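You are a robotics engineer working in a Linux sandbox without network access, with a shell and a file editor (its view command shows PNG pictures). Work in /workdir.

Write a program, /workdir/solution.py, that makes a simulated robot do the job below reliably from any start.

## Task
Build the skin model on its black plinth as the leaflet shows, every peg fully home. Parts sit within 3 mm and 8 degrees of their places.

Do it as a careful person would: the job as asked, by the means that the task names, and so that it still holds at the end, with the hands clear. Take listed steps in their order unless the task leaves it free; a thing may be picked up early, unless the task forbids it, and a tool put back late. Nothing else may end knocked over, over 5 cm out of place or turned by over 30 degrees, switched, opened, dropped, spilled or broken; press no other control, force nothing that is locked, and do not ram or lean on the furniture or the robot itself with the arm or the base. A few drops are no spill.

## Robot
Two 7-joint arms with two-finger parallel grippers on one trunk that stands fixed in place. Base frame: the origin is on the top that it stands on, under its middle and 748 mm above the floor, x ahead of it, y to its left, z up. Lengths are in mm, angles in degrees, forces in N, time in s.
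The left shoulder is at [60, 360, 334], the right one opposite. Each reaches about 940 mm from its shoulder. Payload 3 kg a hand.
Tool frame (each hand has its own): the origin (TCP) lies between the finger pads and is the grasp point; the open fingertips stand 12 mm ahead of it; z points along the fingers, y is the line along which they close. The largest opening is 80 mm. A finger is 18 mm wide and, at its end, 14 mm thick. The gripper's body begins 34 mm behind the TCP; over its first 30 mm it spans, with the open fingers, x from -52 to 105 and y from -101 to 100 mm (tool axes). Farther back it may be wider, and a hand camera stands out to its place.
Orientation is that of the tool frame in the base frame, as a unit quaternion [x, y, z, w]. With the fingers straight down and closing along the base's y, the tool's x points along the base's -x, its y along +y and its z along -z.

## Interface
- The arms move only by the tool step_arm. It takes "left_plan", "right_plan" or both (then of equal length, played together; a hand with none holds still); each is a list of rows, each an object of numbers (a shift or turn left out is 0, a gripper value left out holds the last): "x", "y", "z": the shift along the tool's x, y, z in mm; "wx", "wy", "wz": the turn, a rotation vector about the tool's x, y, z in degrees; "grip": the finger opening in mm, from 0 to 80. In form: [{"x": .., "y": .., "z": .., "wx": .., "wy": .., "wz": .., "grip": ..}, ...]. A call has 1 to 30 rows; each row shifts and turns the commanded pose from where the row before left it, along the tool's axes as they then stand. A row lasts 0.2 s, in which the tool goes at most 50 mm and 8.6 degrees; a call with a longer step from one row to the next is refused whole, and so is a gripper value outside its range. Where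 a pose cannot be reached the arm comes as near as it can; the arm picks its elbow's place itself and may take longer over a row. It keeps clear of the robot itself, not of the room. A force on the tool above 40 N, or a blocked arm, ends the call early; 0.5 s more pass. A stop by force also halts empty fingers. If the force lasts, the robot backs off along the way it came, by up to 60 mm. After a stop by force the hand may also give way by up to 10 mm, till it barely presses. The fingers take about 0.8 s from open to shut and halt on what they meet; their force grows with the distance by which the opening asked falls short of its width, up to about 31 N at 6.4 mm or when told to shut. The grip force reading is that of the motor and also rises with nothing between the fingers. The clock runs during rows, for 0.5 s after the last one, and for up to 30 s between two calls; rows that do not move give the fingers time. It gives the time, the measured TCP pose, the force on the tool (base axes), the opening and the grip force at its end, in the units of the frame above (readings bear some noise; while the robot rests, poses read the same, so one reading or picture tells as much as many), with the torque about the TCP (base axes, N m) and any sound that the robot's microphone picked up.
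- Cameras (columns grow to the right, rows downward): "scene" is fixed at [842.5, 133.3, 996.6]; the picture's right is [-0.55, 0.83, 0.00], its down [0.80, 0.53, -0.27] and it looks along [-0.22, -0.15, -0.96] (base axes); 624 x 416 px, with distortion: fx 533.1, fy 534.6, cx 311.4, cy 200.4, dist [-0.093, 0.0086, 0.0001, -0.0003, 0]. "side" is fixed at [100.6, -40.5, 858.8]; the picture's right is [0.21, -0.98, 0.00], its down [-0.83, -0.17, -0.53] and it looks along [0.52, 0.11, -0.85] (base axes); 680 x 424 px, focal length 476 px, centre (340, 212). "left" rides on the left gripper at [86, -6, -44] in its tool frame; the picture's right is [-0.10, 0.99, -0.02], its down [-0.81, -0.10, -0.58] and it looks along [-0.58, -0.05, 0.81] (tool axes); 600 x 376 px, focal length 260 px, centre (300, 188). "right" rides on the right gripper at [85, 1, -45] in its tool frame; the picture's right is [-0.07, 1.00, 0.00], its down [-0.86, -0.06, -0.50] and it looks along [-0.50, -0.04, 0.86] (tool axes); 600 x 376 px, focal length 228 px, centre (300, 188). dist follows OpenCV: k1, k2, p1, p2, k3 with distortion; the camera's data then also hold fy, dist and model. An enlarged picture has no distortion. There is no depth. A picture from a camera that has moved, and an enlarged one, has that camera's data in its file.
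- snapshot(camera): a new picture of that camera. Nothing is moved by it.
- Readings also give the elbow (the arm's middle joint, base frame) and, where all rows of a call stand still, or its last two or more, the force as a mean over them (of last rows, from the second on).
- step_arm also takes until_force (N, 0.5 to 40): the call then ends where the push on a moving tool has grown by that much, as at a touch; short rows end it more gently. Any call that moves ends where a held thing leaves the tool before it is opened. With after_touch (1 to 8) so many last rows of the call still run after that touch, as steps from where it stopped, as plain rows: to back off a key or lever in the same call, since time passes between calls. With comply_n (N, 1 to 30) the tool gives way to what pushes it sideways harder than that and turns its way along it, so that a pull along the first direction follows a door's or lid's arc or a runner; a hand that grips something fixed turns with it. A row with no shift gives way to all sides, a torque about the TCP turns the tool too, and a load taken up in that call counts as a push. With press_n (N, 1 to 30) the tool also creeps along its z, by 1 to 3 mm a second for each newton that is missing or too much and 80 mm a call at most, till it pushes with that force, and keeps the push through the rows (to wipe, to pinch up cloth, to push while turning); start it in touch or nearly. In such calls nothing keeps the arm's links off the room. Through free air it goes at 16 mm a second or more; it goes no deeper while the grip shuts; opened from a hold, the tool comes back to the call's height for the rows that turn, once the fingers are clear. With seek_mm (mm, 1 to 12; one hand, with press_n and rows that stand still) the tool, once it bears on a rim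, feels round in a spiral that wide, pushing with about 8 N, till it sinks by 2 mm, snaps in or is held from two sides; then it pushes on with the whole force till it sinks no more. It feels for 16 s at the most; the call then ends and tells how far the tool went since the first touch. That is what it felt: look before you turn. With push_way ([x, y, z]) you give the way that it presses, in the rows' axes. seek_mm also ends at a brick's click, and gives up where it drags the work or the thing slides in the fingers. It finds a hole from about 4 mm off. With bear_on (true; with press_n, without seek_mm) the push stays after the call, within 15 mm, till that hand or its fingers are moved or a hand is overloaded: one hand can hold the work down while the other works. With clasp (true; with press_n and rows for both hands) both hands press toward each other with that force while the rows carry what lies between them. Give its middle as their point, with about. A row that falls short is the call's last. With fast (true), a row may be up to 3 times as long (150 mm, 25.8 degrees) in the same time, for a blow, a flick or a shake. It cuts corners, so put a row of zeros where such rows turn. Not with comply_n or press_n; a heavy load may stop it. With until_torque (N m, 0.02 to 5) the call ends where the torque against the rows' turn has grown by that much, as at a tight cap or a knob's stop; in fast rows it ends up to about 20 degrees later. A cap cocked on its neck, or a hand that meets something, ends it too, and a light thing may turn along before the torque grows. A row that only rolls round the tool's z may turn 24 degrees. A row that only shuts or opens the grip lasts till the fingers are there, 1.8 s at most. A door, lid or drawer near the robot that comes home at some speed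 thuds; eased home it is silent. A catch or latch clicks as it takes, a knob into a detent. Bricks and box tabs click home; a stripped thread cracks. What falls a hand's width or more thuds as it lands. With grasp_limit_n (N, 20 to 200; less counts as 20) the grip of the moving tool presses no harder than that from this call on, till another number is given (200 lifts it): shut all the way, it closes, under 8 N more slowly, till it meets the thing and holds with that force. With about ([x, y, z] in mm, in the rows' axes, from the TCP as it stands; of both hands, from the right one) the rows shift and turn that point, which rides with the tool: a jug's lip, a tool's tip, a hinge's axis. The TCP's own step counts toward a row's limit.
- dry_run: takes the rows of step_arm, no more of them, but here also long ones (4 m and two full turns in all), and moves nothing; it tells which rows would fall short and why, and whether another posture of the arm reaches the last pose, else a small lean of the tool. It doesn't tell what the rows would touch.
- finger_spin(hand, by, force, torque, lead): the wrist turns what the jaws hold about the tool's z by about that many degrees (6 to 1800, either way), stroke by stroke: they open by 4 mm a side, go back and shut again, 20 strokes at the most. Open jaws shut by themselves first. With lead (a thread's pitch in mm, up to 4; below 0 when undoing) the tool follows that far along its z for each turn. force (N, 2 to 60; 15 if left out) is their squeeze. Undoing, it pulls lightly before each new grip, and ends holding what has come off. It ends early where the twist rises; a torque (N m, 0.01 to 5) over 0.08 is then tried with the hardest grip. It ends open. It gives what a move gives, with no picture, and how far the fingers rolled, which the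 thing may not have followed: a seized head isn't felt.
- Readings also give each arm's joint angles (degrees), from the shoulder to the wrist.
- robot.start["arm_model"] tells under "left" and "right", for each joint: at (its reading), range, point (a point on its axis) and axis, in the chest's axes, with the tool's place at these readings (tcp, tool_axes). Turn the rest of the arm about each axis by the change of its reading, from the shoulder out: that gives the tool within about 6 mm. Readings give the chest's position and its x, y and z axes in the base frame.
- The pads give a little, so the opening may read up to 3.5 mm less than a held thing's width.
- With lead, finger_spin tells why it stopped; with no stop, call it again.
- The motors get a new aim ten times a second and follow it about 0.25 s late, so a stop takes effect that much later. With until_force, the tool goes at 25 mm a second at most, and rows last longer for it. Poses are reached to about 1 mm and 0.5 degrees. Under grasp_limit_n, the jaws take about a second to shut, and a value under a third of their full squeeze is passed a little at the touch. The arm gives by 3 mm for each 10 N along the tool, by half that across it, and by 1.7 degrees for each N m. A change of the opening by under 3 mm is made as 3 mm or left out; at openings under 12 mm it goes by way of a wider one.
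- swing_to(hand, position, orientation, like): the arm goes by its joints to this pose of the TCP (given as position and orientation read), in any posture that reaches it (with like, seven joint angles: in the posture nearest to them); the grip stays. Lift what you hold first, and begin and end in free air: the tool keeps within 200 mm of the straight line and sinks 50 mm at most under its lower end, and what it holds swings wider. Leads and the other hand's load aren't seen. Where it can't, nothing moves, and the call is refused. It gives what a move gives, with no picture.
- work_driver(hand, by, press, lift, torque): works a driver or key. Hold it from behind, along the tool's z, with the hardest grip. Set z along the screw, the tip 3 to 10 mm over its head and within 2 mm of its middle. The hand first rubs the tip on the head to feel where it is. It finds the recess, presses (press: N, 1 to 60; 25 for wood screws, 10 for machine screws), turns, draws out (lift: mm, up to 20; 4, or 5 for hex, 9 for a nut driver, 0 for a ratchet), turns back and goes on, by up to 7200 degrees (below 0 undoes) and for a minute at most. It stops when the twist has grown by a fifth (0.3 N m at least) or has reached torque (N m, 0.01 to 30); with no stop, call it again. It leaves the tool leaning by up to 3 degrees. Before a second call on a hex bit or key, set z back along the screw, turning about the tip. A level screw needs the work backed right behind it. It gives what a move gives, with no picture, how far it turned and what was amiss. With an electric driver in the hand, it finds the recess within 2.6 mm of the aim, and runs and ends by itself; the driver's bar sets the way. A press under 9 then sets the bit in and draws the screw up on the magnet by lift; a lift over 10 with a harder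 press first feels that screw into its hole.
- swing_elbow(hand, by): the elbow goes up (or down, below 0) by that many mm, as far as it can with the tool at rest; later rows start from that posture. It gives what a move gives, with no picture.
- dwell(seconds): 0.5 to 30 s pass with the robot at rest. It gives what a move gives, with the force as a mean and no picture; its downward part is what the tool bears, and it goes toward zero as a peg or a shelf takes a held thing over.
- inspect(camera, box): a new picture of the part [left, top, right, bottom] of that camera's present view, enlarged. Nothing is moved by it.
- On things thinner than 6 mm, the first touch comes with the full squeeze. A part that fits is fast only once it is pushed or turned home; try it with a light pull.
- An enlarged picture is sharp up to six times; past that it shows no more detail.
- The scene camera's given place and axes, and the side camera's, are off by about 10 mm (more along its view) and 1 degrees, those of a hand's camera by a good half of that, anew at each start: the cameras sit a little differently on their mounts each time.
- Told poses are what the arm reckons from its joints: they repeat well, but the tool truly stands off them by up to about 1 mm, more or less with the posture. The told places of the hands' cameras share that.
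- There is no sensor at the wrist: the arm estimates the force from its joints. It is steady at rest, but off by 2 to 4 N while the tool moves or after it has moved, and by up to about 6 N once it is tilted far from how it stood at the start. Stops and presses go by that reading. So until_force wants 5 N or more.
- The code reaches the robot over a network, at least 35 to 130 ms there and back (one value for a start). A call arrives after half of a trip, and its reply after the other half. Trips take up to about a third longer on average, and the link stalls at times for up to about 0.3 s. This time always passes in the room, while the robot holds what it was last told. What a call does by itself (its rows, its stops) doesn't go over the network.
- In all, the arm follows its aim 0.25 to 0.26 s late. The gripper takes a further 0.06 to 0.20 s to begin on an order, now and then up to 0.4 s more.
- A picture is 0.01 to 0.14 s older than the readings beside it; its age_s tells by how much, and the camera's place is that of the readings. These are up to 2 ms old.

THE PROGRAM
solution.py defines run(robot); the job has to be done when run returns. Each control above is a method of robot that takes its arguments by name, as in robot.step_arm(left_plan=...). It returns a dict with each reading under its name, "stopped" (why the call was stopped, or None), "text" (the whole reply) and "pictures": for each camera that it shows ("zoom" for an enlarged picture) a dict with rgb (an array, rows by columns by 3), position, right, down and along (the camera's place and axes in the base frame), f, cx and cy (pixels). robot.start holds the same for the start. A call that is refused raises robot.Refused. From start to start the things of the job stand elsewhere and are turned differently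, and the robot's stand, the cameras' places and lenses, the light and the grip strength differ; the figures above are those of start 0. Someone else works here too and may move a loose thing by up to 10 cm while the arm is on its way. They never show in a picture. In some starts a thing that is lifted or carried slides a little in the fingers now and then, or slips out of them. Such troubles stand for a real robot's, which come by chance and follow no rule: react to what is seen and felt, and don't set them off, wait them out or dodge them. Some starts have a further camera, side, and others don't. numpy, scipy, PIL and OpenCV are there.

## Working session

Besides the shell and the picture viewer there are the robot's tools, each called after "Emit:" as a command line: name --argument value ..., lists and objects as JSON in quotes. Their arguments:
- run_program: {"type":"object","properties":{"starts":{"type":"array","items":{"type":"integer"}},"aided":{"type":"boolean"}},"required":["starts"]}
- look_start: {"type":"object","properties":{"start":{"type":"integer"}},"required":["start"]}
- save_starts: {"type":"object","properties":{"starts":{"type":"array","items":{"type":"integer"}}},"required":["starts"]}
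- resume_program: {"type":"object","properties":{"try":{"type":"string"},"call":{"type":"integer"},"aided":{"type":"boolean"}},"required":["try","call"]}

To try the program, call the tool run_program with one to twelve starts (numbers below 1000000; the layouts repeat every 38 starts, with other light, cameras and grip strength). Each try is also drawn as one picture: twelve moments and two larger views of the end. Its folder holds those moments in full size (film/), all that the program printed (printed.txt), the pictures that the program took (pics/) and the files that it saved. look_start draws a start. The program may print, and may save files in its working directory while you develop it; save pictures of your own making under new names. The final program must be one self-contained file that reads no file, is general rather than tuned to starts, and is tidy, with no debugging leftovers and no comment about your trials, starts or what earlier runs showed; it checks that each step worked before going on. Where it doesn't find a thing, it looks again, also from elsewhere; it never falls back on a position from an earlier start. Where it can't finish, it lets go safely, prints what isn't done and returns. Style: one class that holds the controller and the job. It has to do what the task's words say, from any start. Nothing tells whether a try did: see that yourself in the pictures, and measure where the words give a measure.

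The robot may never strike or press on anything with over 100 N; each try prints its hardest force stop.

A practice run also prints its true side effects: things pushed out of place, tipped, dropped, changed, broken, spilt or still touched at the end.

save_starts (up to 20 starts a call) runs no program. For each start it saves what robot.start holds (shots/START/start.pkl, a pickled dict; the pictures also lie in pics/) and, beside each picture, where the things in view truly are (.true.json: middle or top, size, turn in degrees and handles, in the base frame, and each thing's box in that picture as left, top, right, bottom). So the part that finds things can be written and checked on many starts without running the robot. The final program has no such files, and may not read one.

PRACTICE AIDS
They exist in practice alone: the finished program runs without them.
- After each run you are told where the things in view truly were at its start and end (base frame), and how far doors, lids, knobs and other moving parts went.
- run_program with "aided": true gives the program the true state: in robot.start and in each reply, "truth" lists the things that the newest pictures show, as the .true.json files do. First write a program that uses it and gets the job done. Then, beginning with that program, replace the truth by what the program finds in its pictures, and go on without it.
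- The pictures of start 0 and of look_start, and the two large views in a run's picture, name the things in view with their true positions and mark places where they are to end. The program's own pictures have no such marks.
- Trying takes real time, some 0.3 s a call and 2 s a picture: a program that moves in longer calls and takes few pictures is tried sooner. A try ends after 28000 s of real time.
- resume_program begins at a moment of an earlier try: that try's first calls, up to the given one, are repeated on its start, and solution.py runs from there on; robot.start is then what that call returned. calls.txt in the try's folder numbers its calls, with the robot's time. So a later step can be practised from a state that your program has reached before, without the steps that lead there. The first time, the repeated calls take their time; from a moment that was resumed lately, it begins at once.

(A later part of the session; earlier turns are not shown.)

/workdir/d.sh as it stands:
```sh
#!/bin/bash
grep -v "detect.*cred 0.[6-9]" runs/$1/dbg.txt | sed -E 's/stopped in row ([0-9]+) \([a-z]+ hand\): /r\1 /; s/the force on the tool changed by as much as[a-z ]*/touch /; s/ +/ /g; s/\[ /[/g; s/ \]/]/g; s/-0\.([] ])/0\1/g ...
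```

Emit:
run_program --starts '[101,114,98,82,83,56,88,92]'

```text
start 101: the program ran to its end; ended at 872 s after 614 calls; force stops 0; side effects: none; picture: runs/022_start101/film.png
truly, at the start (base frame, mm): fat layer middle [564.0, -354.0, 25.0], turned 30.0 degrees; dermis block middle [530.0, -250.0, 41.0], turned 7.0 degrees; epidermis layer middle [419.0, -43.0, 19.0], turned -100.0 degrees; horny layer middle [391.0, 113.0, 13.0], turned 92.0 degrees; artery loop middle [586.0, 171.0, 43.0], turned -150.0 degrees; vein loop middle [466.0, 344.0, 5.0], turned -137.0 degrees; sweat gland middle [688.0, 118.0, 49.0], turned 69.0 degrees; nerve ending middle [683.0, 63.0, 37.0], turned -136.0 degrees; hair follicle middle [544.0, 315.0, 38.0], turned 26.0 degrees; oil gland middle [721.0, 336.0, 7.0], turned 80.0 degrees; hair shaft middle [453.0, 172.0, 55.0], turned 126.0 degrees; model plinth middle [583.0, -34.0, 20.0], turned 86.0 degrees; red lead middle [486.0, 457.0, 3.0]; skin model board middle [543.0, -31.0, 21.0], turned 86.0 degrees; red plug middle [497.0, 566.0, 7.0], turned -155.0 degrees; blue lead middle [420.0, 529.0, 3.0]
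truly, at the end (base frame, mm): fat layer middle [583.0, -34.0, 43.0], turned 86.0 degrees; dermis block middle [568.0, -33.0, 87.0], turned 86.0 degrees; epidermis layer middle [569.0, -34.0, 124.0], turned 86.0 degrees; horny layer middle [566.0, -73.0, 136.0], turned 86.0 degrees; artery loop middle [590.0, -129.0, 76.0], turned -94.0 degrees; vein loop middle [593.0, -79.0, 76.0], turned 85.0 degrees; sweat gland middle [600.0, 19.0, 83.0], turned 57.0 degrees; nerve ending middle [603.0, 61.0, 70.0], turned -146.0 degrees; hair follicle middle [597.0, -27.0, 80.0], turned 25.0 degrees; oil gland middle [597.0, -27.0, 95.0], turned 16.0 degrees; hair shaft middle [597.0, -27.0, 135.0], turned 73.0 degrees; blue lead middle [420.0, 529.0, 3.0]; red plug middle [458.0, 559.0, 7.0], turned -94.0 degrees; black plug middle [338.0, -580.0, 7.0], turned -105.0 degrees; yellow lead middle [459.0, -543.0, 3.0]; yellow plug middle [378.0, -624.0, 7.0], turned 164.0 degrees
The skin model is built.

start 114: the program ran to its end; ended at 1077 s after 739 calls; force stops 0; side effects: none; picture: runs/022_start114/film.png
truly, at the start (base frame, mm): fat layer middle [555.0, -249.0, 16.0], turned 163.0 degrees; dermis block middle [516.0, -116.0, 31.0], turned -16.0 degrees; epidermis layer middle [372.0, 201.0, 8.0], turned 82.0 degrees; horny layer middle [461.0, 59.0, 7.0], turned -77.0 degrees; artery loop middle [610.0, 291.0, 33.0], turned 23.0 degrees; vein loop middle [667.0, 359.0, 33.0], turned -149.0 degrees; sweat gland middle [649.0, -1.0, 39.0], turned -53.0 degrees; nerve ending middle [663.0, 293.0, 27.0], turned 84.0 degrees; hair follicle middle [484.0, 338.0, 36.0], turned -25.0 degrees; oil gland middle [570.0, 414.0, -2.0], turned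 -119.0 degrees; hair shaft middle [445.0, 261.0, 45.0], turned 86.0 degrees; model plinth middle [554.0, 63.0, 11.0], turned 86.0 degrees; red lead middle [502.0, 582.0, -5.0]; skin model board middle [517.0, 66.0, 12.0], turned 86.0 degrees; blue lead middle [390.0, 566.0, -5.0]; red plug middle [536.0, 666.0, -2.0], turned 16.0 degrees
truly, at the end (base frame, mm): fat layer middle [555.0, 63.0, 33.0], turned 86.0 degrees; dermis block middle [541.0, 64.0, 75.0], turned 86.0 degrees; epidermis layer middle [541.0, 64.0, 111.0], turned 86.0 degrees; horny layer middle [538.0, 26.0, 123.0], turned 86.0 degrees; artery loop middle [561.0, -28.0, 65.0], turned -94.0 degrees; vein loop middle [565.0, 19.0, 65.0], turned 86.0 degrees; sweat gland middle [572.0, 114.0, 71.0], turned -63.0 degrees; nerve ending middle [575.0, 155.0, 59.0], turned 54.0 degrees; hair follicle middle [569.0, 70.0, 68.0], turned -27.0 degrees; oil gland middle [569.0, 70.0, 84.0], turned -179.0 degrees; hair shaft middle [569.0, 70.0, 122.0], turned 57.0 degrees; yellow plug middle [408.0, -539.0, -2.0], turned -137.0 degrees; yellow plug middle [362.0, -529.0, -2.0], turned -149.0 degrees; blue lead middle [390.0, 566.0, -5.0]; black plug middle [297.0, -510.0, -2.0], turned -15.0 degrees; red lead middle [502.0, 582.0, -5.0]
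Looking again, as the horny layer slipped out of the fingers.
Looking again, as the horny layer slipped out of the fingers.
The skin model is built.

start 98: the program ran to its end; ended at 1098 s after 761 calls; force stops 0; side effects: none; picture: runs/022_start98/film.png
truly, at the start (base frame, mm): fat layer middle [601.0, -267.0, 20.0], turned 142.0 degrees; dermis block middle [527.0, -152.0, 37.0], turned -19.0 degrees; epidermis layer middle [404.0, 45.0, 15.0], turned 93.0 degrees; horny layer middle [332.0, 119.0, 4.0], turned -83.0 degrees; artery loop middle [622.0, 171.0, 38.0], turned 30.0 degrees; vein loop middle [603.0, 401.0, 30.0], turned 147.0 degrees; sweat gland middle [650.0, 234.0, 37.0], turned 166.0 degrees; nerve ending middle [525.0, 240.0, 32.0], turned -72.0 degrees; hair follicle middle [329.0, 330.0, 34.0], turned 108.0 degrees; oil gland middle [524.0, 359.0, 11.0], turned -63.0 degrees; hair shaft middle [405.0, 238.0, 51.0], turned 95.0 degrees; model plinth middle [545.0, 57.0, 16.0], turned 95.0 degrees; red lead middle [360.0, 561.0, -1.0]; skin model board middle [506.0, 54.0, 17.0], turned 95.0 degrees; red plug middle [373.0, 668.0, 3.0], turned -45.0 degrees; blue lead middle [276.0, 577.0, -1.0]
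truly, at the end (base frame, mm): fat layer middle [545.0, 57.0, 38.0], turned 95.0 degrees; dermis block middle [531.0, 55.0, 81.0], turned 95.0 degrees; epidermis layer middle [531.0, 55.0, 117.0], turned 95.0 degrees; horny layer middle [534.0, 16.0, 129.0], turned 95.0 degrees; artery loop middle [566.0, -33.0, 71.0], turned 95.0 degrees; vein loop middle [562.0, 15.0, 71.0], turned 95.0 degrees; sweat gland middle [555.0, 110.0, 77.0], turned 159.0 degrees; nerve ending middle [550.0, 152.0, 65.0], turned -89.0 degrees; hair follicle middle [558.0, 65.0, 74.0], turned 1.0 degrees; oil gland middle [559.0, 65.0, 89.0], turned -121.0 degrees; hair shaft middle [558.0, 65.0, 128.0], turned 102.0 degrees; black plug middle [363.0, -560.0, 3.0], turned -55.0 degrees; yellow lead middle [421.0, -497.0, -1.0]; red lead middle [360.0, 561.0, -1.0]; black plug middle [328.0, -566.0, 3.0], turned -15.0 degrees; yellow plug middle [444.0, -619.0, 3.0], turned -144.0 degrees
Looking again, as there is no way to carry the horny layer.
Looking again, as there is no way to carry the horny layer.
The skin model is built.

start 82: the program ran to its end; ended at 785 s after 560 calls; force stops 0; side effects: none; picture: runs/022_start82/film.png
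truly, at the start (base frame, mm): fat layer middle [504.0, -242.0, 19.0], turned -134.0 degrees; dermis block middle [505.0, -97.0, 35.0], turned 12.0 degrees; epidermis layer middle [345.0, 47.0, 11.0], turned -94.0 degrees; horny layer middle [449.0, 58.0, 10.0], turned -86.0 degrees; artery loop middle [607.0, 239.0, 36.0], turned -58.0 degrees; vein loop middle [557.0, 453.0, 8.0], turned -78.0 degrees; sweat gland middle [530.0, 319.0, 42.0], turned 67.0 degrees; nerve ending middle [535.0, 237.0, 30.0], turned -3.0 degrees; hair follicle middle [514.0, 377.0, 39.0], turned -71.0 degrees; oil gland middle [491.0, 477.0, 1.0], turned 16.0 degrees; hair shaft middle [397.0, 256.0, 48.0], turned 109.0 degrees; model plinth middle [540.0, 80.0, 15.0], turned 96.0 degrees; skin model board middle [502.0, 76.0, 16.0], turned 96.0 degrees; red lead middle [344.0, 579.0, -3.0]; red plug middle [354.0, 686.0, 1.0], turned -42.0 degrees; blue lead middle [227.0, 578.0, -3.0]
truly, at the end (base frame, mm): fat layer middle [540.0, 80.0, 36.0], turned 96.0 degrees; dermis block middle [526.0, 79.0, 78.0], turned 96.0 degrees; epidermis layer middle [527.0, 79.0, 114.0], turned 96.0 degrees; horny layer middle [531.0, 41.0, 126.0], turned 96.0 degrees; artery loop middle [563.0, -8.0, 68.0], turned -84.0 degrees; vein loop middle [558.0, 39.0, 68.0], turned -85.0 degrees; sweat gland middle [548.0, 133.0, 74.0], turned 30.0 degrees; nerve ending middle [544.0, 174.0, 63.0], turned -13.0 degrees; hair follicle middle [553.0, 89.0, 72.0], turned -118.0 degrees; oil gland middle [553.0, 89.0, 87.0], turned -68.0 degrees; hair shaft middle [553.0, 89.0, 125.0], turned 63.0 degrees; black plug middle [424.0, -597.0, 1.0], turned 11.0 degrees; yellow plug middle [457.0, -511.0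, 1.0], turned -43.0 degrees; black lead middle [362.0, -492.0, -3.0]; red lead middle [344.0, 579.0, -3.0]; yellow plug middle [488.0, -537.0, 1.0], turned 163.0 degrees
The skin model is built.

start 83: the program ran to its end; ended at 796 s after 578 calls; force stops 0; side effects: none; picture: runs/022_start83/film.png
truly, at the start (base frame, mm): fat layer middle [578.0, -373.0, 22.0], turned 113.0 degrees; dermis block middle [568.0, -231.0, 39.0], turned 8.0 degrees; epidermis layer middle [400.0, 68.0, 18.0], turned 98.0 degrees; horny layer middle [478.0, -53.0, 14.0], turned 102.0 degrees; artery loop middle [661.0, 1.0, 40.0], turned 68.0 degrees; vein loop middle [462.0, 300.0, 8.0], turned -131.0 degrees; sweat gland middle [709.0, 75.0, 39.0], turned -106.0 degrees; nerve ending middle [676.0, 51.0, 35.0], turned -131.0 degrees; hair follicle middle [634.0, 272.0, 44.0], turned -114.0 degrees; oil gland middle [436.0, 281.0, 13.0], turned -175.0 degrees; hair shaft middle [445.0, 159.0, 53.0], turned 94.0 degrees; model plinth middle [587.0, -26.0, 19.0], turned 94.0 degrees; skin model board middle [548.0, -29.0, 20.0], turned 94.0 degrees; red lead middle [404.0, 478.0, 1.0]; skin model leaflet middle [253.0, -111.0, 131.0], turned 99.0 degrees; red plug middle [417.0, 586.0, 5.0], turned -53.0 degrees
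truly, at the end (base frame, mm): fat layer middle [588.0, -27.0, 41.0], turned 94.0 degrees; dermis block middle [574.0, -28.0, 84.0], turned 95.0 degrees; epidermis layer middle [574.0, -29.0, 121.0], turned 95.0 degrees; horny layer middle [577.0, -67.0, 133.0], turned 95.0 degrees; artery loop middle [608.0, -118.0, 74.0], turned 94.0 degrees; vein loop middle [605.0, -69.0, 74.0], turned 94.0 degrees; sweat gland middle [597.0, 28.0, 80.0], turned -101.0 degrees; nerve ending middle [594.0, 70.0, 68.0], turned -132.0 degrees; hair follicle middle [601.0, -18.0, 77.0], turned -153.0 degrees; oil gland middle [601.0, -18.0, 93.0], turned 145.0 degrees; hair shaft middle [601.0, -18.0, 132.0], turned 43.0 degrees; red plug middle [417.0, 586.0, 5.0], turned -53.0 degrees; red plug middle [373.0, 582.0, 5.0], turned -28.0 degrees; black lead middle [371.0, -576.0, 1.0]; blue plug middle [324.0, 534.0, 5.0], turned 108.0 degrees; red lead middle [404.0, 478.0, 1.0]
The skin model is built.

start 56: the program ran to its end; ended at 901 s after 614 calls; force stops 0; side effects: none; picture: runs/022_start56/film.png
truly, at the start (base frame, mm): fat layer middle [598.0, -263.0, 24.0], turned -16.0 degrees; dermis block middle [545.0, -161.0, 39.0], turned 5.0 degrees; epidermis layer middle [411.0, 15.0, 19.0], turned 73.0 degrees; horny layer middle [498.0, 49.0, 15.0], turned -76.0 degrees; artery loop middle [694.0, 200.0, 33.0], turned -70.0 degrees; vein loop middle [543.0, 387.0, 5.0], turned -156.0 degrees; sweat gland middle [563.0, 188.0, 47.0], turned 54.0 degrees; nerve ending middle [620.0, 228.0, 35.0], turned -14.0 degrees; hair follicle middle [408.0, 323.0, 37.0], turned -163.0 degrees; oil gland middle [529.0, 445.0, 7.0], turned 110.0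 degrees; hair shaft middle [460.0, 170.0, 52.0], turned 125.0 degrees; red lead middle [406.0, 524.0, 3.0]; blue lead middle [327.0, 540.0, 3.0]; model plinth middle [583.0, 17.0, 20.0], turned 94.0 degrees; red plug middle [421.0, 630.0, 6.0], turned -49.0 degrees; skin model board middle [545.0, 15.0, 21.0], turned 94.0 degrees
truly, at the end (base frame, mm): fat layer middle [583.0, 17.0, 41.0], turned 94.0 degrees; dermis block middle [569.0, 17.0, 83.0], turned 94.0 degrees; epidermis layer middle [569.0, 17.0, 118.0], turned 94.0 degrees; horny layer middle [572.0, -21.0, 130.0], turned 94.0 degrees; artery loop middle [602.0, -71.0, 73.0], turned -86.0 degrees; vein loop middle [599.0, -24.0, 73.0], turned 93.0 degrees; sweat gland middle [593.0, 70.0, 79.0], turned 56.0 degrees; nerve ending middle [590.0, 110.0, 67.0], turned -31.0 degrees; hair follicle middle [596.0, 25.0, 76.0], turned 116.0 degrees; oil gland middle [596.0, 25.0, 91.0], turned 25.0 degrees; hair shaft middle [596.0, 25.0, 129.0], turned 130.0 degrees; red lead middle [406.0, 524.0, 3.0]; black lead middle [429.0, -541.0, 3.0]; yellow plug middle [455.0, -582.0, 6.0], turned -113.0 degrees; black plug middle [337.0, -582.0, 6.0], turned 142.0 degrees; blue lead middle [327.0, 540.0, 3.0]
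Looking again, as the fat layer does not lie at the fingers.
The skin model is built.

start 88: the program ran to its end; ended at 1172 s after 769 calls; force stops 0; side effects: none; picture: runs/022_start88/film.png
truly, at the start (base frame, mm): fat layer middle [558.0, -442.0, 15.0], turned 35.0 degrees; dermis block middle [520.0, -296.0, 31.0], turned -12.0 degrees; epidermis layer middle [374.0, -91.0, 3.0], turned 90.0 degrees; horny layer middle [480.0, -123.0, 7.0], turned 75.0 degrees; artery loop middle [630.0, 116.0, 33.0], turned 18.0 degrees; vein loop middle [628.0, 260.0, 25.0], turned -152.0 degrees; sweat gland middle [584.0, 72.0, 39.0], turned 121.0 degrees; nerve ending middle [713.0, 106.0, 19.0], turned 6.0 degrees; hair follicle middle [427.0, 189.0, 36.0], turned 133.0 degrees; oil gland middle [559.0, 243.0, -2.0], turned 82.0 degrees; hair shaft middle [471.0, 86.0, 45.0], turned 86.0 degrees; model plinth middle [581.0, -114.0, 11.0], turned 86.0 degrees; skin model board middle [543.0, -111.0, 12.0], turned 86.0 degrees; red lead middle [493.0, 434.0, -6.0]; red plug middle [552.0, 520.0, -2.0], turned -3.0 degrees; blue lead middle [381.0, 434.0, -6.0]
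truly, at the end (base frame, mm): fat layer middle [575.0, -120.0, 33.0], turned 88.0 degrees; dermis block middle [561.0, -119.0, 76.0], turned 88.0 degrees; epidermis layer middle [561.0, -120.0, 112.0], turned 88.0 degrees; horny layer middle [559.0, -158.0, 124.0], turned 88.0 degrees; artery loop middle [585.0, -211.0, 65.0], turned 87.0 degrees; vein loop middle [587.0, -163.0, 65.0], turned 87.0 degrees; sweat gland middle [591.0, -68.0, 72.0], turned 135.0 degrees; nerve ending middle [593.0, -26.0, 60.0], turned -22.0 degrees; hair follicle middle [589.0, -112.0, 69.0], turned 68.0 degrees; oil gland middle [589.0, -112.0, 84.0], turned 97.0 degrees; hair shaft middle [590.0, -113.0, 123.0], turned 51.0 degrees; blue plug middle [414.0, 546.0, -2.0], turned -165.0 degrees; blue plug middle [342.0, 531.0, -2.0], turned -171.0 degrees; yellow lead middle [409.0, -582.0, -6.0]; red plug middle [471.0, 551.0, -2.0], turned -16.0 degrees; blue lead middle [381.0, 434.0, -6.0]
Looking again, as the epidermis layer is no longer where it was.
Looking again, as the horny layer is no longer where it was.
Looking again, as the fat layer does not go home.
The skin model is built.

start 92: the program ran to its end; ended at 1065 s after 741 calls; force stops 0; side effects: none; picture: runs/022_start92/film.png
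truly, at the start (base frame, mm): fat layer middle [537.0, -274.0, 18.0], turned -14.0 degrees; dermis block middle [534.0, -152.0, 34.0], turned -4.0 degrees; epidermis layer middle [404.0, 35.0, 12.0], turned -89.0 degrees; horny layer middle [494.0, 87.0, 8.0], turned 95.0 degrees; artery loop middle [396.0, 348.0, 35.0], turned -7.0 degrees; vein loop middle [687.0, -27.0, 35.0], turned 64.0 degrees; sweat gland middle [473.0, 220.0, 42.0], turned 90.0 degrees; nerve ending middle [634.0, 256.0, 29.0], turned 46.0 degrees; hair follicle middle [542.0, 425.0, 31.0], turned 64.0 degrees; oil gland middle [652.0, 338.0, 7.0], turned -8.0 degrees; hair shaft middle [444.0, 266.0, 47.0], turned -59.0 degrees; red lead middle [424.0, 528.0, -5.0]; model plinth middle [579.0, 44.0, 13.0], turned 91.0 degrees; blue lead middle [379.0, 578.0, -3.0]; skin model board middle [539.0, 43.0, 14.0], turned 91.0 degrees; red plug middle [446.0, 624.0, -2.0], turned -4.0 degrees
truly, at the end (base frame, mm): fat layer middle [579.0, 44.0, 36.0], turned 91.0 degrees; dermis block middle [564.0, 44.0, 80.0], turned 91.0 degrees; epidermis layer middle [564.0, 44.0, 117.0], turned 92.0 degrees; horny layer middle [566.0, 3.0, 130.0], turned 91.0 degrees; artery loop middle [595.0, -50.0, 69.0], turned -89.0 degrees; vein loop middle [594.0, 0.0, 69.0], turned 91.0 degrees; sweat gland middle [592.0, 100.0, 76.0], turned -112.0 degrees; nerve ending middle [590.0, 142.0, 63.0], turned 36.0 degrees; hair follicle middle [593.0, 53.0, 73.0], turned 5.0 degrees; oil gland middle [592.0, 53.0, 89.0], turned -52.0 degrees; hair shaft middle [593.0, 53.0, 129.0], turned -69.0 degrees; yellow plug middle [438.0, -537.0, -2.0], turned 177.0 degrees; blue lead middle [379.0, 578.0, -3.0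]; black plug middle [367.0, -576.0, -2.0], turned -112.0 degrees; red lead middle [424.0, 528.0, -5.0]; black plug middle [347.0, -582.0, -2.0], turned -4.0 degrees
Looking again, as the sweat gland slipped out of the fingers.
Looking again, as the sweat gland is no longer where it was.
Looking again, as the sweat gland slipped out of the fingers.
The skin model is built.
```

```bash
cd /workdir; ./d.sh 022_start98 | head -60; echo ------; ./d.sh 022_start88 | head -80
```

```text
#0 survey
#16 surveyed; missing [] next 'fat'
#16 PUSH horny left [355.9 27.1 17] [-.4 -.1 -.9] [-41.3 157.7 0]
#18 survey
#34 surveyed; missing [] next 'fat'
#34 PLAN fat->plinth r c2.3 x-17 z20 p0 o72/72 [600.1 -266.8 20.5]
#35 close [-.1 .5 -.2 .5 -.2 .1] .80
#37 close [-.1 -.6 .4 -.5 .3 0] .87
#38 grasp 55.6 55.7 ev .83 156
#38 watch [771.3 183.8 160.6] gap 55.6
#40 meas [.5 .6 .7 .2 .1 0] seat [.9 1.3 34.1 0 -.2 .2] .96
#42 meas [.1 0 -.3 -.2 0 0] seat [-.4 -.1 13.4 -.1 -.2 .2] .97
#42 stop right r9 touch [545.7 39.5 42.1] [.1 -1 -2.4]
#44 meas [-.3 .5 -.1 .1 0 -.1] seat [0 .4 .7 -.1 0 .1] .96
#46 meas [-.1 -.4 -.1 -.1 0 0] seat [-.1 0 .6 -.2 0 .1] .89
#46 PLAN vein->fat l c0.1 x-0 z61 p0 o23/23 [602.4 401.4 29.2]
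#47 close [.1 0 -.1 -.3 1 -.7] .74
#49 close [-.1 .1 .3 0 .7 -.3] .89
#50 grasp 6.0 6.7 ev .90 123
#50 watch [694.4 -113.5 181.1] gap 6.0
#52 meas [.8 -.5 -.3 .1 -1.4 -.1] seat [.4 -.2 29.1 0 -1.5 0] .89
#54 meas [.2 .1 -.1 0 -.1 -.2] seat [-.2 .1 17.6 -.2 0 -.1] .82
#54 stop left r12 touch [562.5 13.9 97.6] [.5 1.5 1.9]
#56 meas [-.4 -.4 -.1 0 -.1 .3] seat [.3 .1 -.1 .1 -.1 .2] .81
#58 meas [-.2 -.3 -.4 -.1 .4 .1] seat [.1 -.1 -.6 0 .3 .3] .85
#58 PLAN artery->fat l c0.4 x0 z61 p0 o23/23 [621.2 170.7 37.1]
#59 close [-.5 0 -.1 0 1 .1] .76
#61 close [-.1 0 .2 0 .7 -.2] .87
#62 grasp 6.0 6.7 ev .90 123
#62 watch [763.5 -143.4 254.8] gap 6.0
#64 meas [-.2 -.7 -.2 -.3 -1.3 .1] seat [.7 -.9 29.3 -.4 -1.3 .1] .86
#66 meas [.1 -.2 -.3 .1 -.1 0] seat [-.2 .7 17.3 .2 -.3 .1] .79
#66 stop left r12 touch [567 -33.9 97.3] [-.5 .9 1]
#68 meas [.1 -.4 -.7 -.1 0 .5] seat [-.1 .7 -.9 .2 0 .1] .68
#70 meas [-.1 -.3 .7 -.2 0 -.2] seat [-.2 .4 -.2 0 .1 -.2] .87
#70 PLAN nerve->fat l c0.0 x0 z43 p0 o32/32 [524.5 240.4 32.3]
#71 close [-.5 0 .1 -.3 .8 0] .76
#73 close [0 .4 -.1 .2 0 0] .81
#74 grasp 14.8 15.8 ev .87 76
#74 watch [359.8 -41.9 158.2] gap 14.8
#76 meas [.4 -.6 -.8 -.1 -.6 0] seat [.6 -.6 29.2 -.1 -.8 .1] .89
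#78 meas [.2 -.2 .1 .1 .1 0] seat [-.1 0 17.2 .4 .2 -.3] .81
#78 stop left r11 touch [550.4 153.1 80.7] [0 .4 1.4]
#80 meas [-.4 .3 0 .6 0 0] seat [.1 .3 .2 .3 -.2 -.2] .74
#82 meas [-.8 -.2 0 -.1 .4 0] seat [-.7 .1 .2 .3 .2 -.1] .78
#82 PLAN sweat->fat l c0.0 x0 z69 p0 o22/22 [649.3 234.5 36.3]
#83 close [1.2 -.2 .1 -.2 -1.2 0] .83
#85 close [.2 .2 -.1 .1 -.3 -.1] .75
#86 grasp 5.6 5.8 ev .67 125
#86 watch [686.4 -113.8 209] gap 5.6
#88 meas [-1.6 .4 -.3 .1 1.5 0] seat [-1.6 .7 29.6 -.1 1.2 -.1] .77
#90 meas [-.2 -.2 -.1 -.1 .1 0] seat [.5 0 17.3 0 0 .4] .78
#90 stop left r11 touch [554.6 111 105.8] [.2 1.2 1.6]
#92 meas [0 -.1 .9 0 .1 0] seat [-.3 .5 1.2 0 .1 -.1] .70
#94 meas [.1 .1 -1.1 .2 .1 .9] seat [-.2 .6 .2 .2 .2 .8] .72
#94 PLAN follicle->fat l c2.6 x-0 z65 p25 o28/28 [328.4 330.4 33.8]
#95 close [-.7 -.1 .1 -.4 .6 -.1] .83
#97 close [-.3 .1 .7 -.1 .4 .5] .88
#98 grasp 11.0 11.5 ev .79 90
#98 watch [744.8 -117.3 183.6] gap 10.8
------
#0 survey
#16 surveyed; missing [] next 'fat'
#16 PLAN epidermis->table l c6.5 x-10 z29 p12 o23/23 [373.9 -91.3 1.8]
#17 close [-1.3 -.4 .3 -1.7 .1 0] .92
#19 SETBACK the epidermis layer is no longer where it was
#19 survey
#35 surveyed; missing [] next 'fat'
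#35 PLAN epidermis->table l c7.3 x-10 z29 p12 o23/23 [373.9 -91.2 1.8]
#36 close [-.9 -.4 .3 .5 0 0] .92
#38 close [0 0 .2 -.3 .1 0] .95
#38 stop left r7 touch [375.2 -101.6 20.4] [-.3 .6 1.9]
#39 grasp 5.8 7.5 ev .91 189
#39 stop left r12 touch [377.4 291.8 21.3] [-.3 2 3.7]
#40 close [-.7 .5 0 .7 -.1 0] .96
#40 PLAN horny->table r c1.6 x-0 z17 p0 o43/43 [480.4 -122.7 6.3]
#41 close [.7 .6 -.4 -.2 .5 -.1] .87
#43 SETBACK the horny layer is no longer where it was
#43 survey
#59 surveyed; missing [] next 'fat'
#59 PLAN horny->table l c3.6 x-34 z14 p0 o43/43 [490.5 -26 6.4]
#60 close [-.3 -.5 0 -.2 .2 0] .97
#62 close [-.1 .3 -.4 .6 .1 0] .93
#63 grasp 26.2 26.8 ev .90 67
#63 stop left r13 touch [585.5 349.5 5] [-.8 .6 .6]
#64 close [-.4 .2 0 -.4 0 .2] .96
#64 PLAN fat->plinth r c0.1 x0 z20 p0 o71/71 [557.9 -441.3 14.7]
#65 close [.2 0 0 .5 .2 0] .92
#67 close [0 .1 -.3 .1 -.2 0] .95
#68 grasp 55.8 55.5 ev .90 172
#68 watch [402.4 66.7 181.2] gap 55.8
#70 meas [-.4 -.3 .2 -.4 .1 .1] seat [.1 .5 32.1 -.7 -.3 -.1] .96
#72 meas [-.2 .3 .5 -.2 -.1 -.1] seat [-.1 0 14.3 -.3 .2 .3] .96
#72 stop right r6 touch [582 -113.1 41.3] [-1.2 .9 -3]
#74 meas [-.5 .1 .3 .6 1.6 .1] seat [-.1 0 7 .6 1.6 .4] .97
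#76 meas [.1 -.2 -.4 0 0 0] seat [-.6 -.2 21.4 .6 1.7 .4] .96
#77 watch [582.8 65.2 143.8] gap 55.8
#79 meas [-.3 0 .6 0 .1 0] seat [-.3 -.4 14.2 .1 .1 -.2] .95
#79 stop right r4 touch [581.4 -113.3 40.8] [.3 -.5 -2.9]
#79 feel None
#79 stop right r5 touch [574.6 -119.2 33.8] [-.2 .1 .9]
#81 meas [.2 -2.1 1.6 .1 1.1 .2] seat [-5.9 4.4 1.2 -.2 0 1.6] .97
#83 meas [0 3.2 -.6 0 -.1 -.2] seat [-6.2 7.1 21.2 -.2 0 1.4] .95
#84 watch [402.5 67.3 171.9] gap 55.8
#86 meas [.1 -1.7 2.4 -.1 -.6 .1] seat [.5 -1.6 15.5 -.4 -.6 0] .83
#86 stop right r3 touch [581.2 -113.2 41.5] [-.8 .4 -1.5]
#86 feel None
#86 stop right r7 touch [579 -111.7 41] [1 .1 1.2]
#88 meas [-1.2 -1.1 .2 -.1 -.3 -.6] seat [.6 1.2 10.4 .1 -.3 -.7] .77
#88 SETBACK the fat layer does not go home
#88 stop right r12 touch [559.3 -440 16] [-2.8 0 3.6]
#88 survey
#104 SHIFT [.2 8.5]
#104 still fat False .75
#104 surveyed; missing [] next 'fat'
#104 PLAN fat->plinth r c2.1 x0 z20 p0 o71/71 [558.5 -439.9 14.8]
#105 close [.3 .1 -.1 .7 .2 0] .91
#107 close [0 0 -.7 0 -.2 0] .96
#108 grasp 55.8 55.5 ev .91 173
#108 watch [395.6 61.5 179.8] gap 55.8
#110 meas [-.8 .2 .5 -.3 .1 -.1] seat [-.3 -.9 30.9 -.5 .3 -.4] .95
#112 meas [.6 .1 .1 -.1 -.2 -.1] seat [-.2 0 13.3 .1 -.2 .1] .97
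#112 stop right r9 touch [575.1 -118.5 34.7] [0 .2 -1.7]
#114 meas [-.1 -.4 -.1 .2 0 .1] seat [.8 0 .1 -.1 -.1 -.1] .97
#116 meas [-.5 -.2 .2 -.1 .1 0] seat [.3 -.2 .2 -.2 0 -.1] .89
#116 PLAN vein->fat l c0.9 x0 z61 p0 o23/23 [628.8 259.5 24.2]
#117 close [.2 0 -.1 0 0 -.5] .75
#119 close [-.1 .3 -.1 .2 .5 .2] .81
#120 grasp 6.1 6.7 ev .86 142
#120 watch [777.9 -275 252.6] gap 6.1
#122 meas [-.4 -.9 0 .1 -.1 -.3] seat [-.7 -.8 31 .5 -.3 -.1] .89
#124 meas [-.2 -.4 0 0 0 0] seat [.8 .2 17.6 .1 -.3 -.1] .84
#124 stop left r12 touch [587.4 -164.2 91.9] [-.6 .8 3.2]
#126 meas [.2 .1 -.3 -.2 -.3 .2] seat [.2 .2 -.2 -.2 0 .1] .81
#128 meas [0 .1 -.3 .2 0 -.6] seat [.2 .2 -.5 0 0 -.5] .83
#128 PLAN artery->fat r c0.7 x0 z61 p0 o23/23 [630.4 116 31.9]
#129 close [-.8 .7 -.1 -.3 .7 -.8] .73
#131 close [-.1 -.1 -.3 .1 1.3 .5] .87
#132 grasp 6.1 6.7 ev .83 155
#132 watch [404.5 -29 181.3] gap 6.1
#134 meas [-.7 .4 -.4 -.3 -1.8 .1] seat [.3 .4 28.6 -.4 -2 .2] .91
```

```bash
cd /workdir; cat src/60_moving.py
```

```text
    # ------------------------------------------------------------ moving

    def command(self, control, **arguments):
        """Runs one control and keeps its readings; tells whether it ran to its end."""
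        try:
            reply = control(**arguments)
        except self.robot.Refused as refusal:
            raise Setback(f'a move was refused: {refusal}') from refusal
        self.state.update(reply)
        if self.load:
            name, hand = self.load.name, self.load.hand
            self.poses[name] = self.tool(hand) @ self.load.pose
            if self.gap(hand) < 1.5 or 'left the tool' in (reply['stopped'] or ''):
                self.load = None
                del self.poses[name]
                raise Setback(f'the {PARTS[name].title} slipped out of the fingers')
        return not reply['stopped']

    def play(self, hand, rows, **options):
        return all(self.command(self.robot.step_arm, **{hand + '_plan': rows[i:i + 30]}, **options)
                   for i in range(0, len(rows), 30))

    def set_grip(self, hand, opening):
        if abs(self.gap(hand) - opening) > 2:
            self.play(hand, [{'grip': float(min(opening, 80))}])

    def rows(self, hand, poses):
        poses = [self.tool(hand), *poses]
        steps = [inverse(a) @ b for a, b in zip(poses, poses[1:])]
        steps = [np.r_[step[:3, 3], np.degrees(rotation_between(UPRIGHT, step))].tolist() for step in steps]
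        return [dict(zip(('x', 'y', 'z', 'wx', 'wy', 'wz'), step)) for step in steps]

    def move(self, hand, *targets, pace=40, **options):
        """Moves the tool in straight lines through the targets; tells whether nothing stopped it."""
        poses = [pose for a, b in zip([self.tool(hand), *targets], targets) for pose in between(a, b, pace)]
        return self.play(hand, self.rows(hand, poses), **options)

    def go(self, hand, *targets, **options):
        """A move that has to arrive."""
        if not self.move(hand, *targets, **options):
            raise Setback(f'the {hand} hand met something on its way')
        distance, angle = separation(self.tool(hand), targets[-1])
        if distance > 12 or angle > 5:
            raise Setback(f'the {hand} hand fell short of its aim')

    def settle(self, hand, target):
        """Closes in on a pose near by until it is met exactly."""
        self.go(hand, target, until_force=12)
        for _ in range(5):
            distance, angle = separation(self.tool(hand), raised(target, 0.7 * (self.tool(hand) - target)[2, 3]))
            if distance < 0.4 and angle < 0.25:
                break
            tool = self.tool(hand)
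            self.move(hand, nudged(tool, 0.65 * np.r_[(target - tool)[:3, 3], rotation_between(tool, target)], tool[:3, 3]))

    def overhead(self, tool, height=SWING_HEIGHT):
        """The pose lifted until all of the gripper is that high over the table."""
        floor = self.table_height() if 'table' in self.poses else 0
        return raised(tool, max(0, floor + height - height_range(gripper(tool, 80))[0]))

    def rise(self, hand):
        """Takes a hand straight up as far as it goes, and then aside if the other arm is in its way."""
        target = self.overhead(self.tool(hand))
        if target[2, 3] > self.tool(hand)[2, 3] + 15:
            self.move(hand, raised(self.tool(hand), 5), raised(self.tool(hand), 15), target)
        if target[2, 3] > self.tool(hand)[2, 3] + 15:
            away = unit((self.tool(hand) - self.tool(OTHER[hand]))[:3, 3] * (1, 1, 0))
            self.move(hand, frame(50 * away) @ target, until_force=10)
        if target[2, 3] > self.tool(hand)[2, 3] + 15 and clearance(self.body(hand), self.things(), 60) < 60:
            raise Setback(f'the {hand} hand does not come clear')

    def swing(self, hand, tool, joints=None):
        """Takes an empty hand, high over everything, to above this pose."""
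        self.rise(hand)
        tool, arm = self.overhead(tool), self.arms[hand]
        if max(separation(self.tool(hand), tool)) > 3:
            like = postures(arm, [tool]) if joints is None else reach(arm, [tool], [joints])
            if not self.command(self.robot.swing_to, hand=hand, position=tool[:3, 3].tolist(), like=like[0][0].tolist(),
                                orientation=Rotation.from_matrix(tool[:3, :3]).as_quat().tolist()):
                raise Setback(f'the {hand} arm was stopped in a swing')

    def park(self, hand):
        self.swing(hand, PARKING[hand])
        self.set_grip(hand, 80)

    def lower(self, hand, target):
        """Goes straight down: briskly over all things, then feeling its way."""
        top = self.overhead(target, 150)
        if target[2, 3] + 5 < top[2, 3] < self.tool(hand)[2, 3]:
            self.go(hand, top, pace=30)
        self.go(hand, target, until_force=10)

    def routes(self, target):
        """Ways for the loaded hand to the target, just clear over all things.  The first bend so as to
        keep the load low, over open ground and away from the table's edge."""
        hand, name = self.load.hand, self.load.name
        inland, room = self.inland(), self.open_ground(name)
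        ground = np.maximum(skyline(self.things(name), CARRY_ROOM[name]), self.table_height() + 26)
        bodies = gripper(UPRIGHT, self.gap(hand)) + [(self.shapes[name], self.load.pose)]
        skin = np.vstack([apply(pose, shape.skin) for shape, pose in bodies])

        def bent(line, bend):
            poses, bows = line.copy(), np.arange(1, len(bend) + 1)
            poses[:, :2, 3] += np.sin(np.outer(np.linspace(0, np.pi, len(line)), bows)) / bows @ bend
            points = skin @ np.swapaxes(poses[:, :3, :3], 1, 2) + poses[:, None, :3, 3]
            heights = poses[:, 2, 3] + (look_up(ground, points) - points[..., 2]).max(1)
            heights[[0, -1]] = np.maximum(heights, line[:, 2, 3])[[0, -1]]
            heights = np.minimum(np.maximum.accumulate(heights), np.maximum.accumulate(heights[::-1])[::-1])
            poses[:, 2, 3] = ndimage.maximum_filter1d(heights, 3)
            places = (np.array([line[0], *poses, target]) @ self.load.pose @ frame(self.shapes[name].middle))[:, :3, 3]
            risk = 0.12 + np.exp(-look_up(inland, places) / (1.5 * np.maximum(places[:, 2] - self.table_height(), 1)))
            risk += 0.15 * np.exp(-look_up(room, places) / 30)
            return Record(cost=np.linalg.norm(np.diff(places, axis=0), axis=1) @ (risk[1:] + risk[:-1]), bend=bend, poses=poses)

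        for long_way in (False, True):
            line = np.array([self.tool(hand)] + between(self.tool(hand), target, 16, long_way))
            plain = [bent(line, np.array([(x, 0), (0, 0), (0, 0)])) for x in (0, 60, -60, 120)]
            best = min(plain, key=lambda route: route.cost)
            for size in np.linspace(70, 5, 250):
                best = min(best, bent(line, best.bend + self.rng.normal(size=(3, 2)) * size), key=lambda route: route.cost)
            yield from (route.poses for route in [best, *plain])

    def can_follow(self, hand, route):
        """Whether an arm can go along a route and leave upward from its end."""
        arm = self.arms[hand]
        for joints, margin in follow(arm, self.joints(hand), [*route, *between(route[-1], self.overhead(route[-1]), 40)]):
            if margin < 2 or clearance(limb(arm, joints)[WRIST], self.things(), 0) < 0:
                return False
        rows = self.rows(hand, route[::-1 - len(route) // 30][::-1])
        return 'would fall short' not in self.robot.dry_run(**{hand + '_plan': rows})['text']

    def carry(self, target):
        """Lifts the load and takes it, clear over all that is on the way, to the tool's target."""
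        hand = self.load.hand
        route = next((route for route in self.routes(target) if self.can_follow(hand, route)), None)
        if route is None:
            raise Setback(f'there is no way to carry the {PARTS[self.load.name].title}')
        self.go(hand, raised(self.tool(hand), min(15, route[0][2, 3] - self.tool(hand)[2, 3])), until_force=12)
        self.go(hand, *route)
        if route[-1][2, 3] > target[2, 3] + 1:
            self.go(hand, target, until_force=10)
```

```bash
cd /workdir; ./d.sh 022_start98 | tail -48; echo -----; ./d.sh 022_start92 | grep -B8 -A3 SETBACK | head -70
```

```text
#185 SETBACK there is no way to carry the horny layer
#185 route refused
#185 route refused
#185 route refused
#185 route refused
#185 route refused
#185 route refused
#185 route refused
#185 route refused
#185 route refused
#185 route refused
#185 SETBACK there is no way to carry the horny layer
#185 stop left r1 touch [278 287.2 13.9] [-1.1 0 .4]
#185 survey
#201 still vein True .48
#201 still artery True .48
#201 still sweat True .48
#201 still follicle True .48
#201 still oil True .40
#201 surveyed; missing [] next 'horny'
#201 PUSH horny right [266.6 234.3 11.8] [-.4 -.1 -.9] [26.1 6.9 0]
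#203 survey
#219 still sweat True .49
#219 still follicle True .47
#219 still oil True .44
#219 surveyed; missing [] next 'horny'
#219 PLAN horny->table r c5.8 x-0 z17 p12 o43/43 [302.7 276.6 4.6]
#220 close [.5 -.2 -.1 .2 -.3 0] .97
#222 close [-.1 .4 .1 1.1 -.1 0] .74
#223 grasp 26.2 26.9 ev .60 118
#223 stop right r12 touch [567.6 -351.2 13.8] [1.4 -1.8 -3]
#224 close [-.3 -.1 -.9 -.3 .1 .1] .88
#224 PLAN horny->epidermis r c2.4 x-0 z17 p0 o43/43 [566.8 -350.4 4.1]
#225 close [.1 -.5 -.3 0 -.3 0] .92
#227 close [.2 .3 -.5 1 -.2 0] .85
#228 grasp 26.2 26.9 ev .93 74
#228 watch [695.2 106.8 248.8] gap 26.2
#230 meas [.8 .6 .2 -.4 .4 .2] seat [.6 34.5 32 -.4 .6 -.1] .85
#232 meas [.3 -.8 .2 -.1 .1 0] seat [1 -.4 13.5 .1 -.3 .1] .79
#232 stop right r9 touch [534 17.1 136.3] [.6 -1.3 -.2]
#234 meas [-.8 -.6 .1 -.3 .2 -.1] seat [.1 -.7 .6 -.5 .4 -.1] .81
#236 meas [-.5 .2 -.4 .4 -.4 .1] seat [-.4 -.5 .1 -.1 -.1 0] .78
#236 survey
#252 still sweat True .47
#252 still follicle True .47
#252 still oil True .40
#252 surveyed; missing [] unbuilt []
#252 end 472 MB 395 cpu
-----
#65 stop left r11 touch [591 141.8 78.5] [-1.1 0 -.9]
#67 meas [-.7 0 -.4 .1 .6 -.1] seat [.2 0 .3 -.1 .7 0] .74
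#69 meas [-.6 -.1 .1 .2 -.7 0] seat [-.4 -.1 .4 .2 0 0] .76
#69 PLAN sweat->fat l c0.1 x0 z72 p0 o22/22 [473.5 220.2 41.9]
#70 close [.3 -.1 .1 0 -.5 -.1] .85
#72 close [-.4 -.1 -.3 -.1 .5 .1] .81
#73 grasp 6.0 6.0 ev .80 144
#73 stop left r9 the held thing left the tool; the commanded p [528.3 137.4 130.9] [-1.8 1.1 -2.4]
#73 SETBACK the sweat gland slipped out of the fingers [528 137 131] [400 -540 330]
#73 survey
#89 surveyed; missing [] next 'sweat'
#89 PLAN sweat->table lR c11.4 x1 z13 p90 o33/33 [503.9 123.9 10.1]
#90 close [-.2 .1 -.1 .1 .1 .1] .88
#92 close [0 0 0 0 0 .2] .90
#93 grasp 12.7 16.6 ev .80 143
#93 stop left r10 touch [365 389.5 13] [-1 1.9 -1]
#94 SETBACK the sweat gland is no longer where it was
#94 survey
#110 surveyed; missing [] next 'sweat'
#110 PLAN sweat->fat l c6.1 x-6 z72 p52 o22/22 [355.5 426.9 1.7]
--
#113 close [0 -.1 .3 0 0 0] .79
#114 grasp 4.6 6.0 ev .80 148
#114 route refused
#114 route refused
#114 route refused
#114 route refused
#114 route refused
#114 stop left r4 the held thing left the tool; the commanded p [508.4 154.3 104.2] [-1.1 2.3 -1.7]
#114 SETBACK the sweat gland slipped out of the fingers [508 154 104] [400 -540 330]
#114 survey
#130 surveyed; missing [] next 'sweat'
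#130 PLAN sweat->fat r c11.6 x13 z72 p78 o22/22 [501.8 120.9 10]
```

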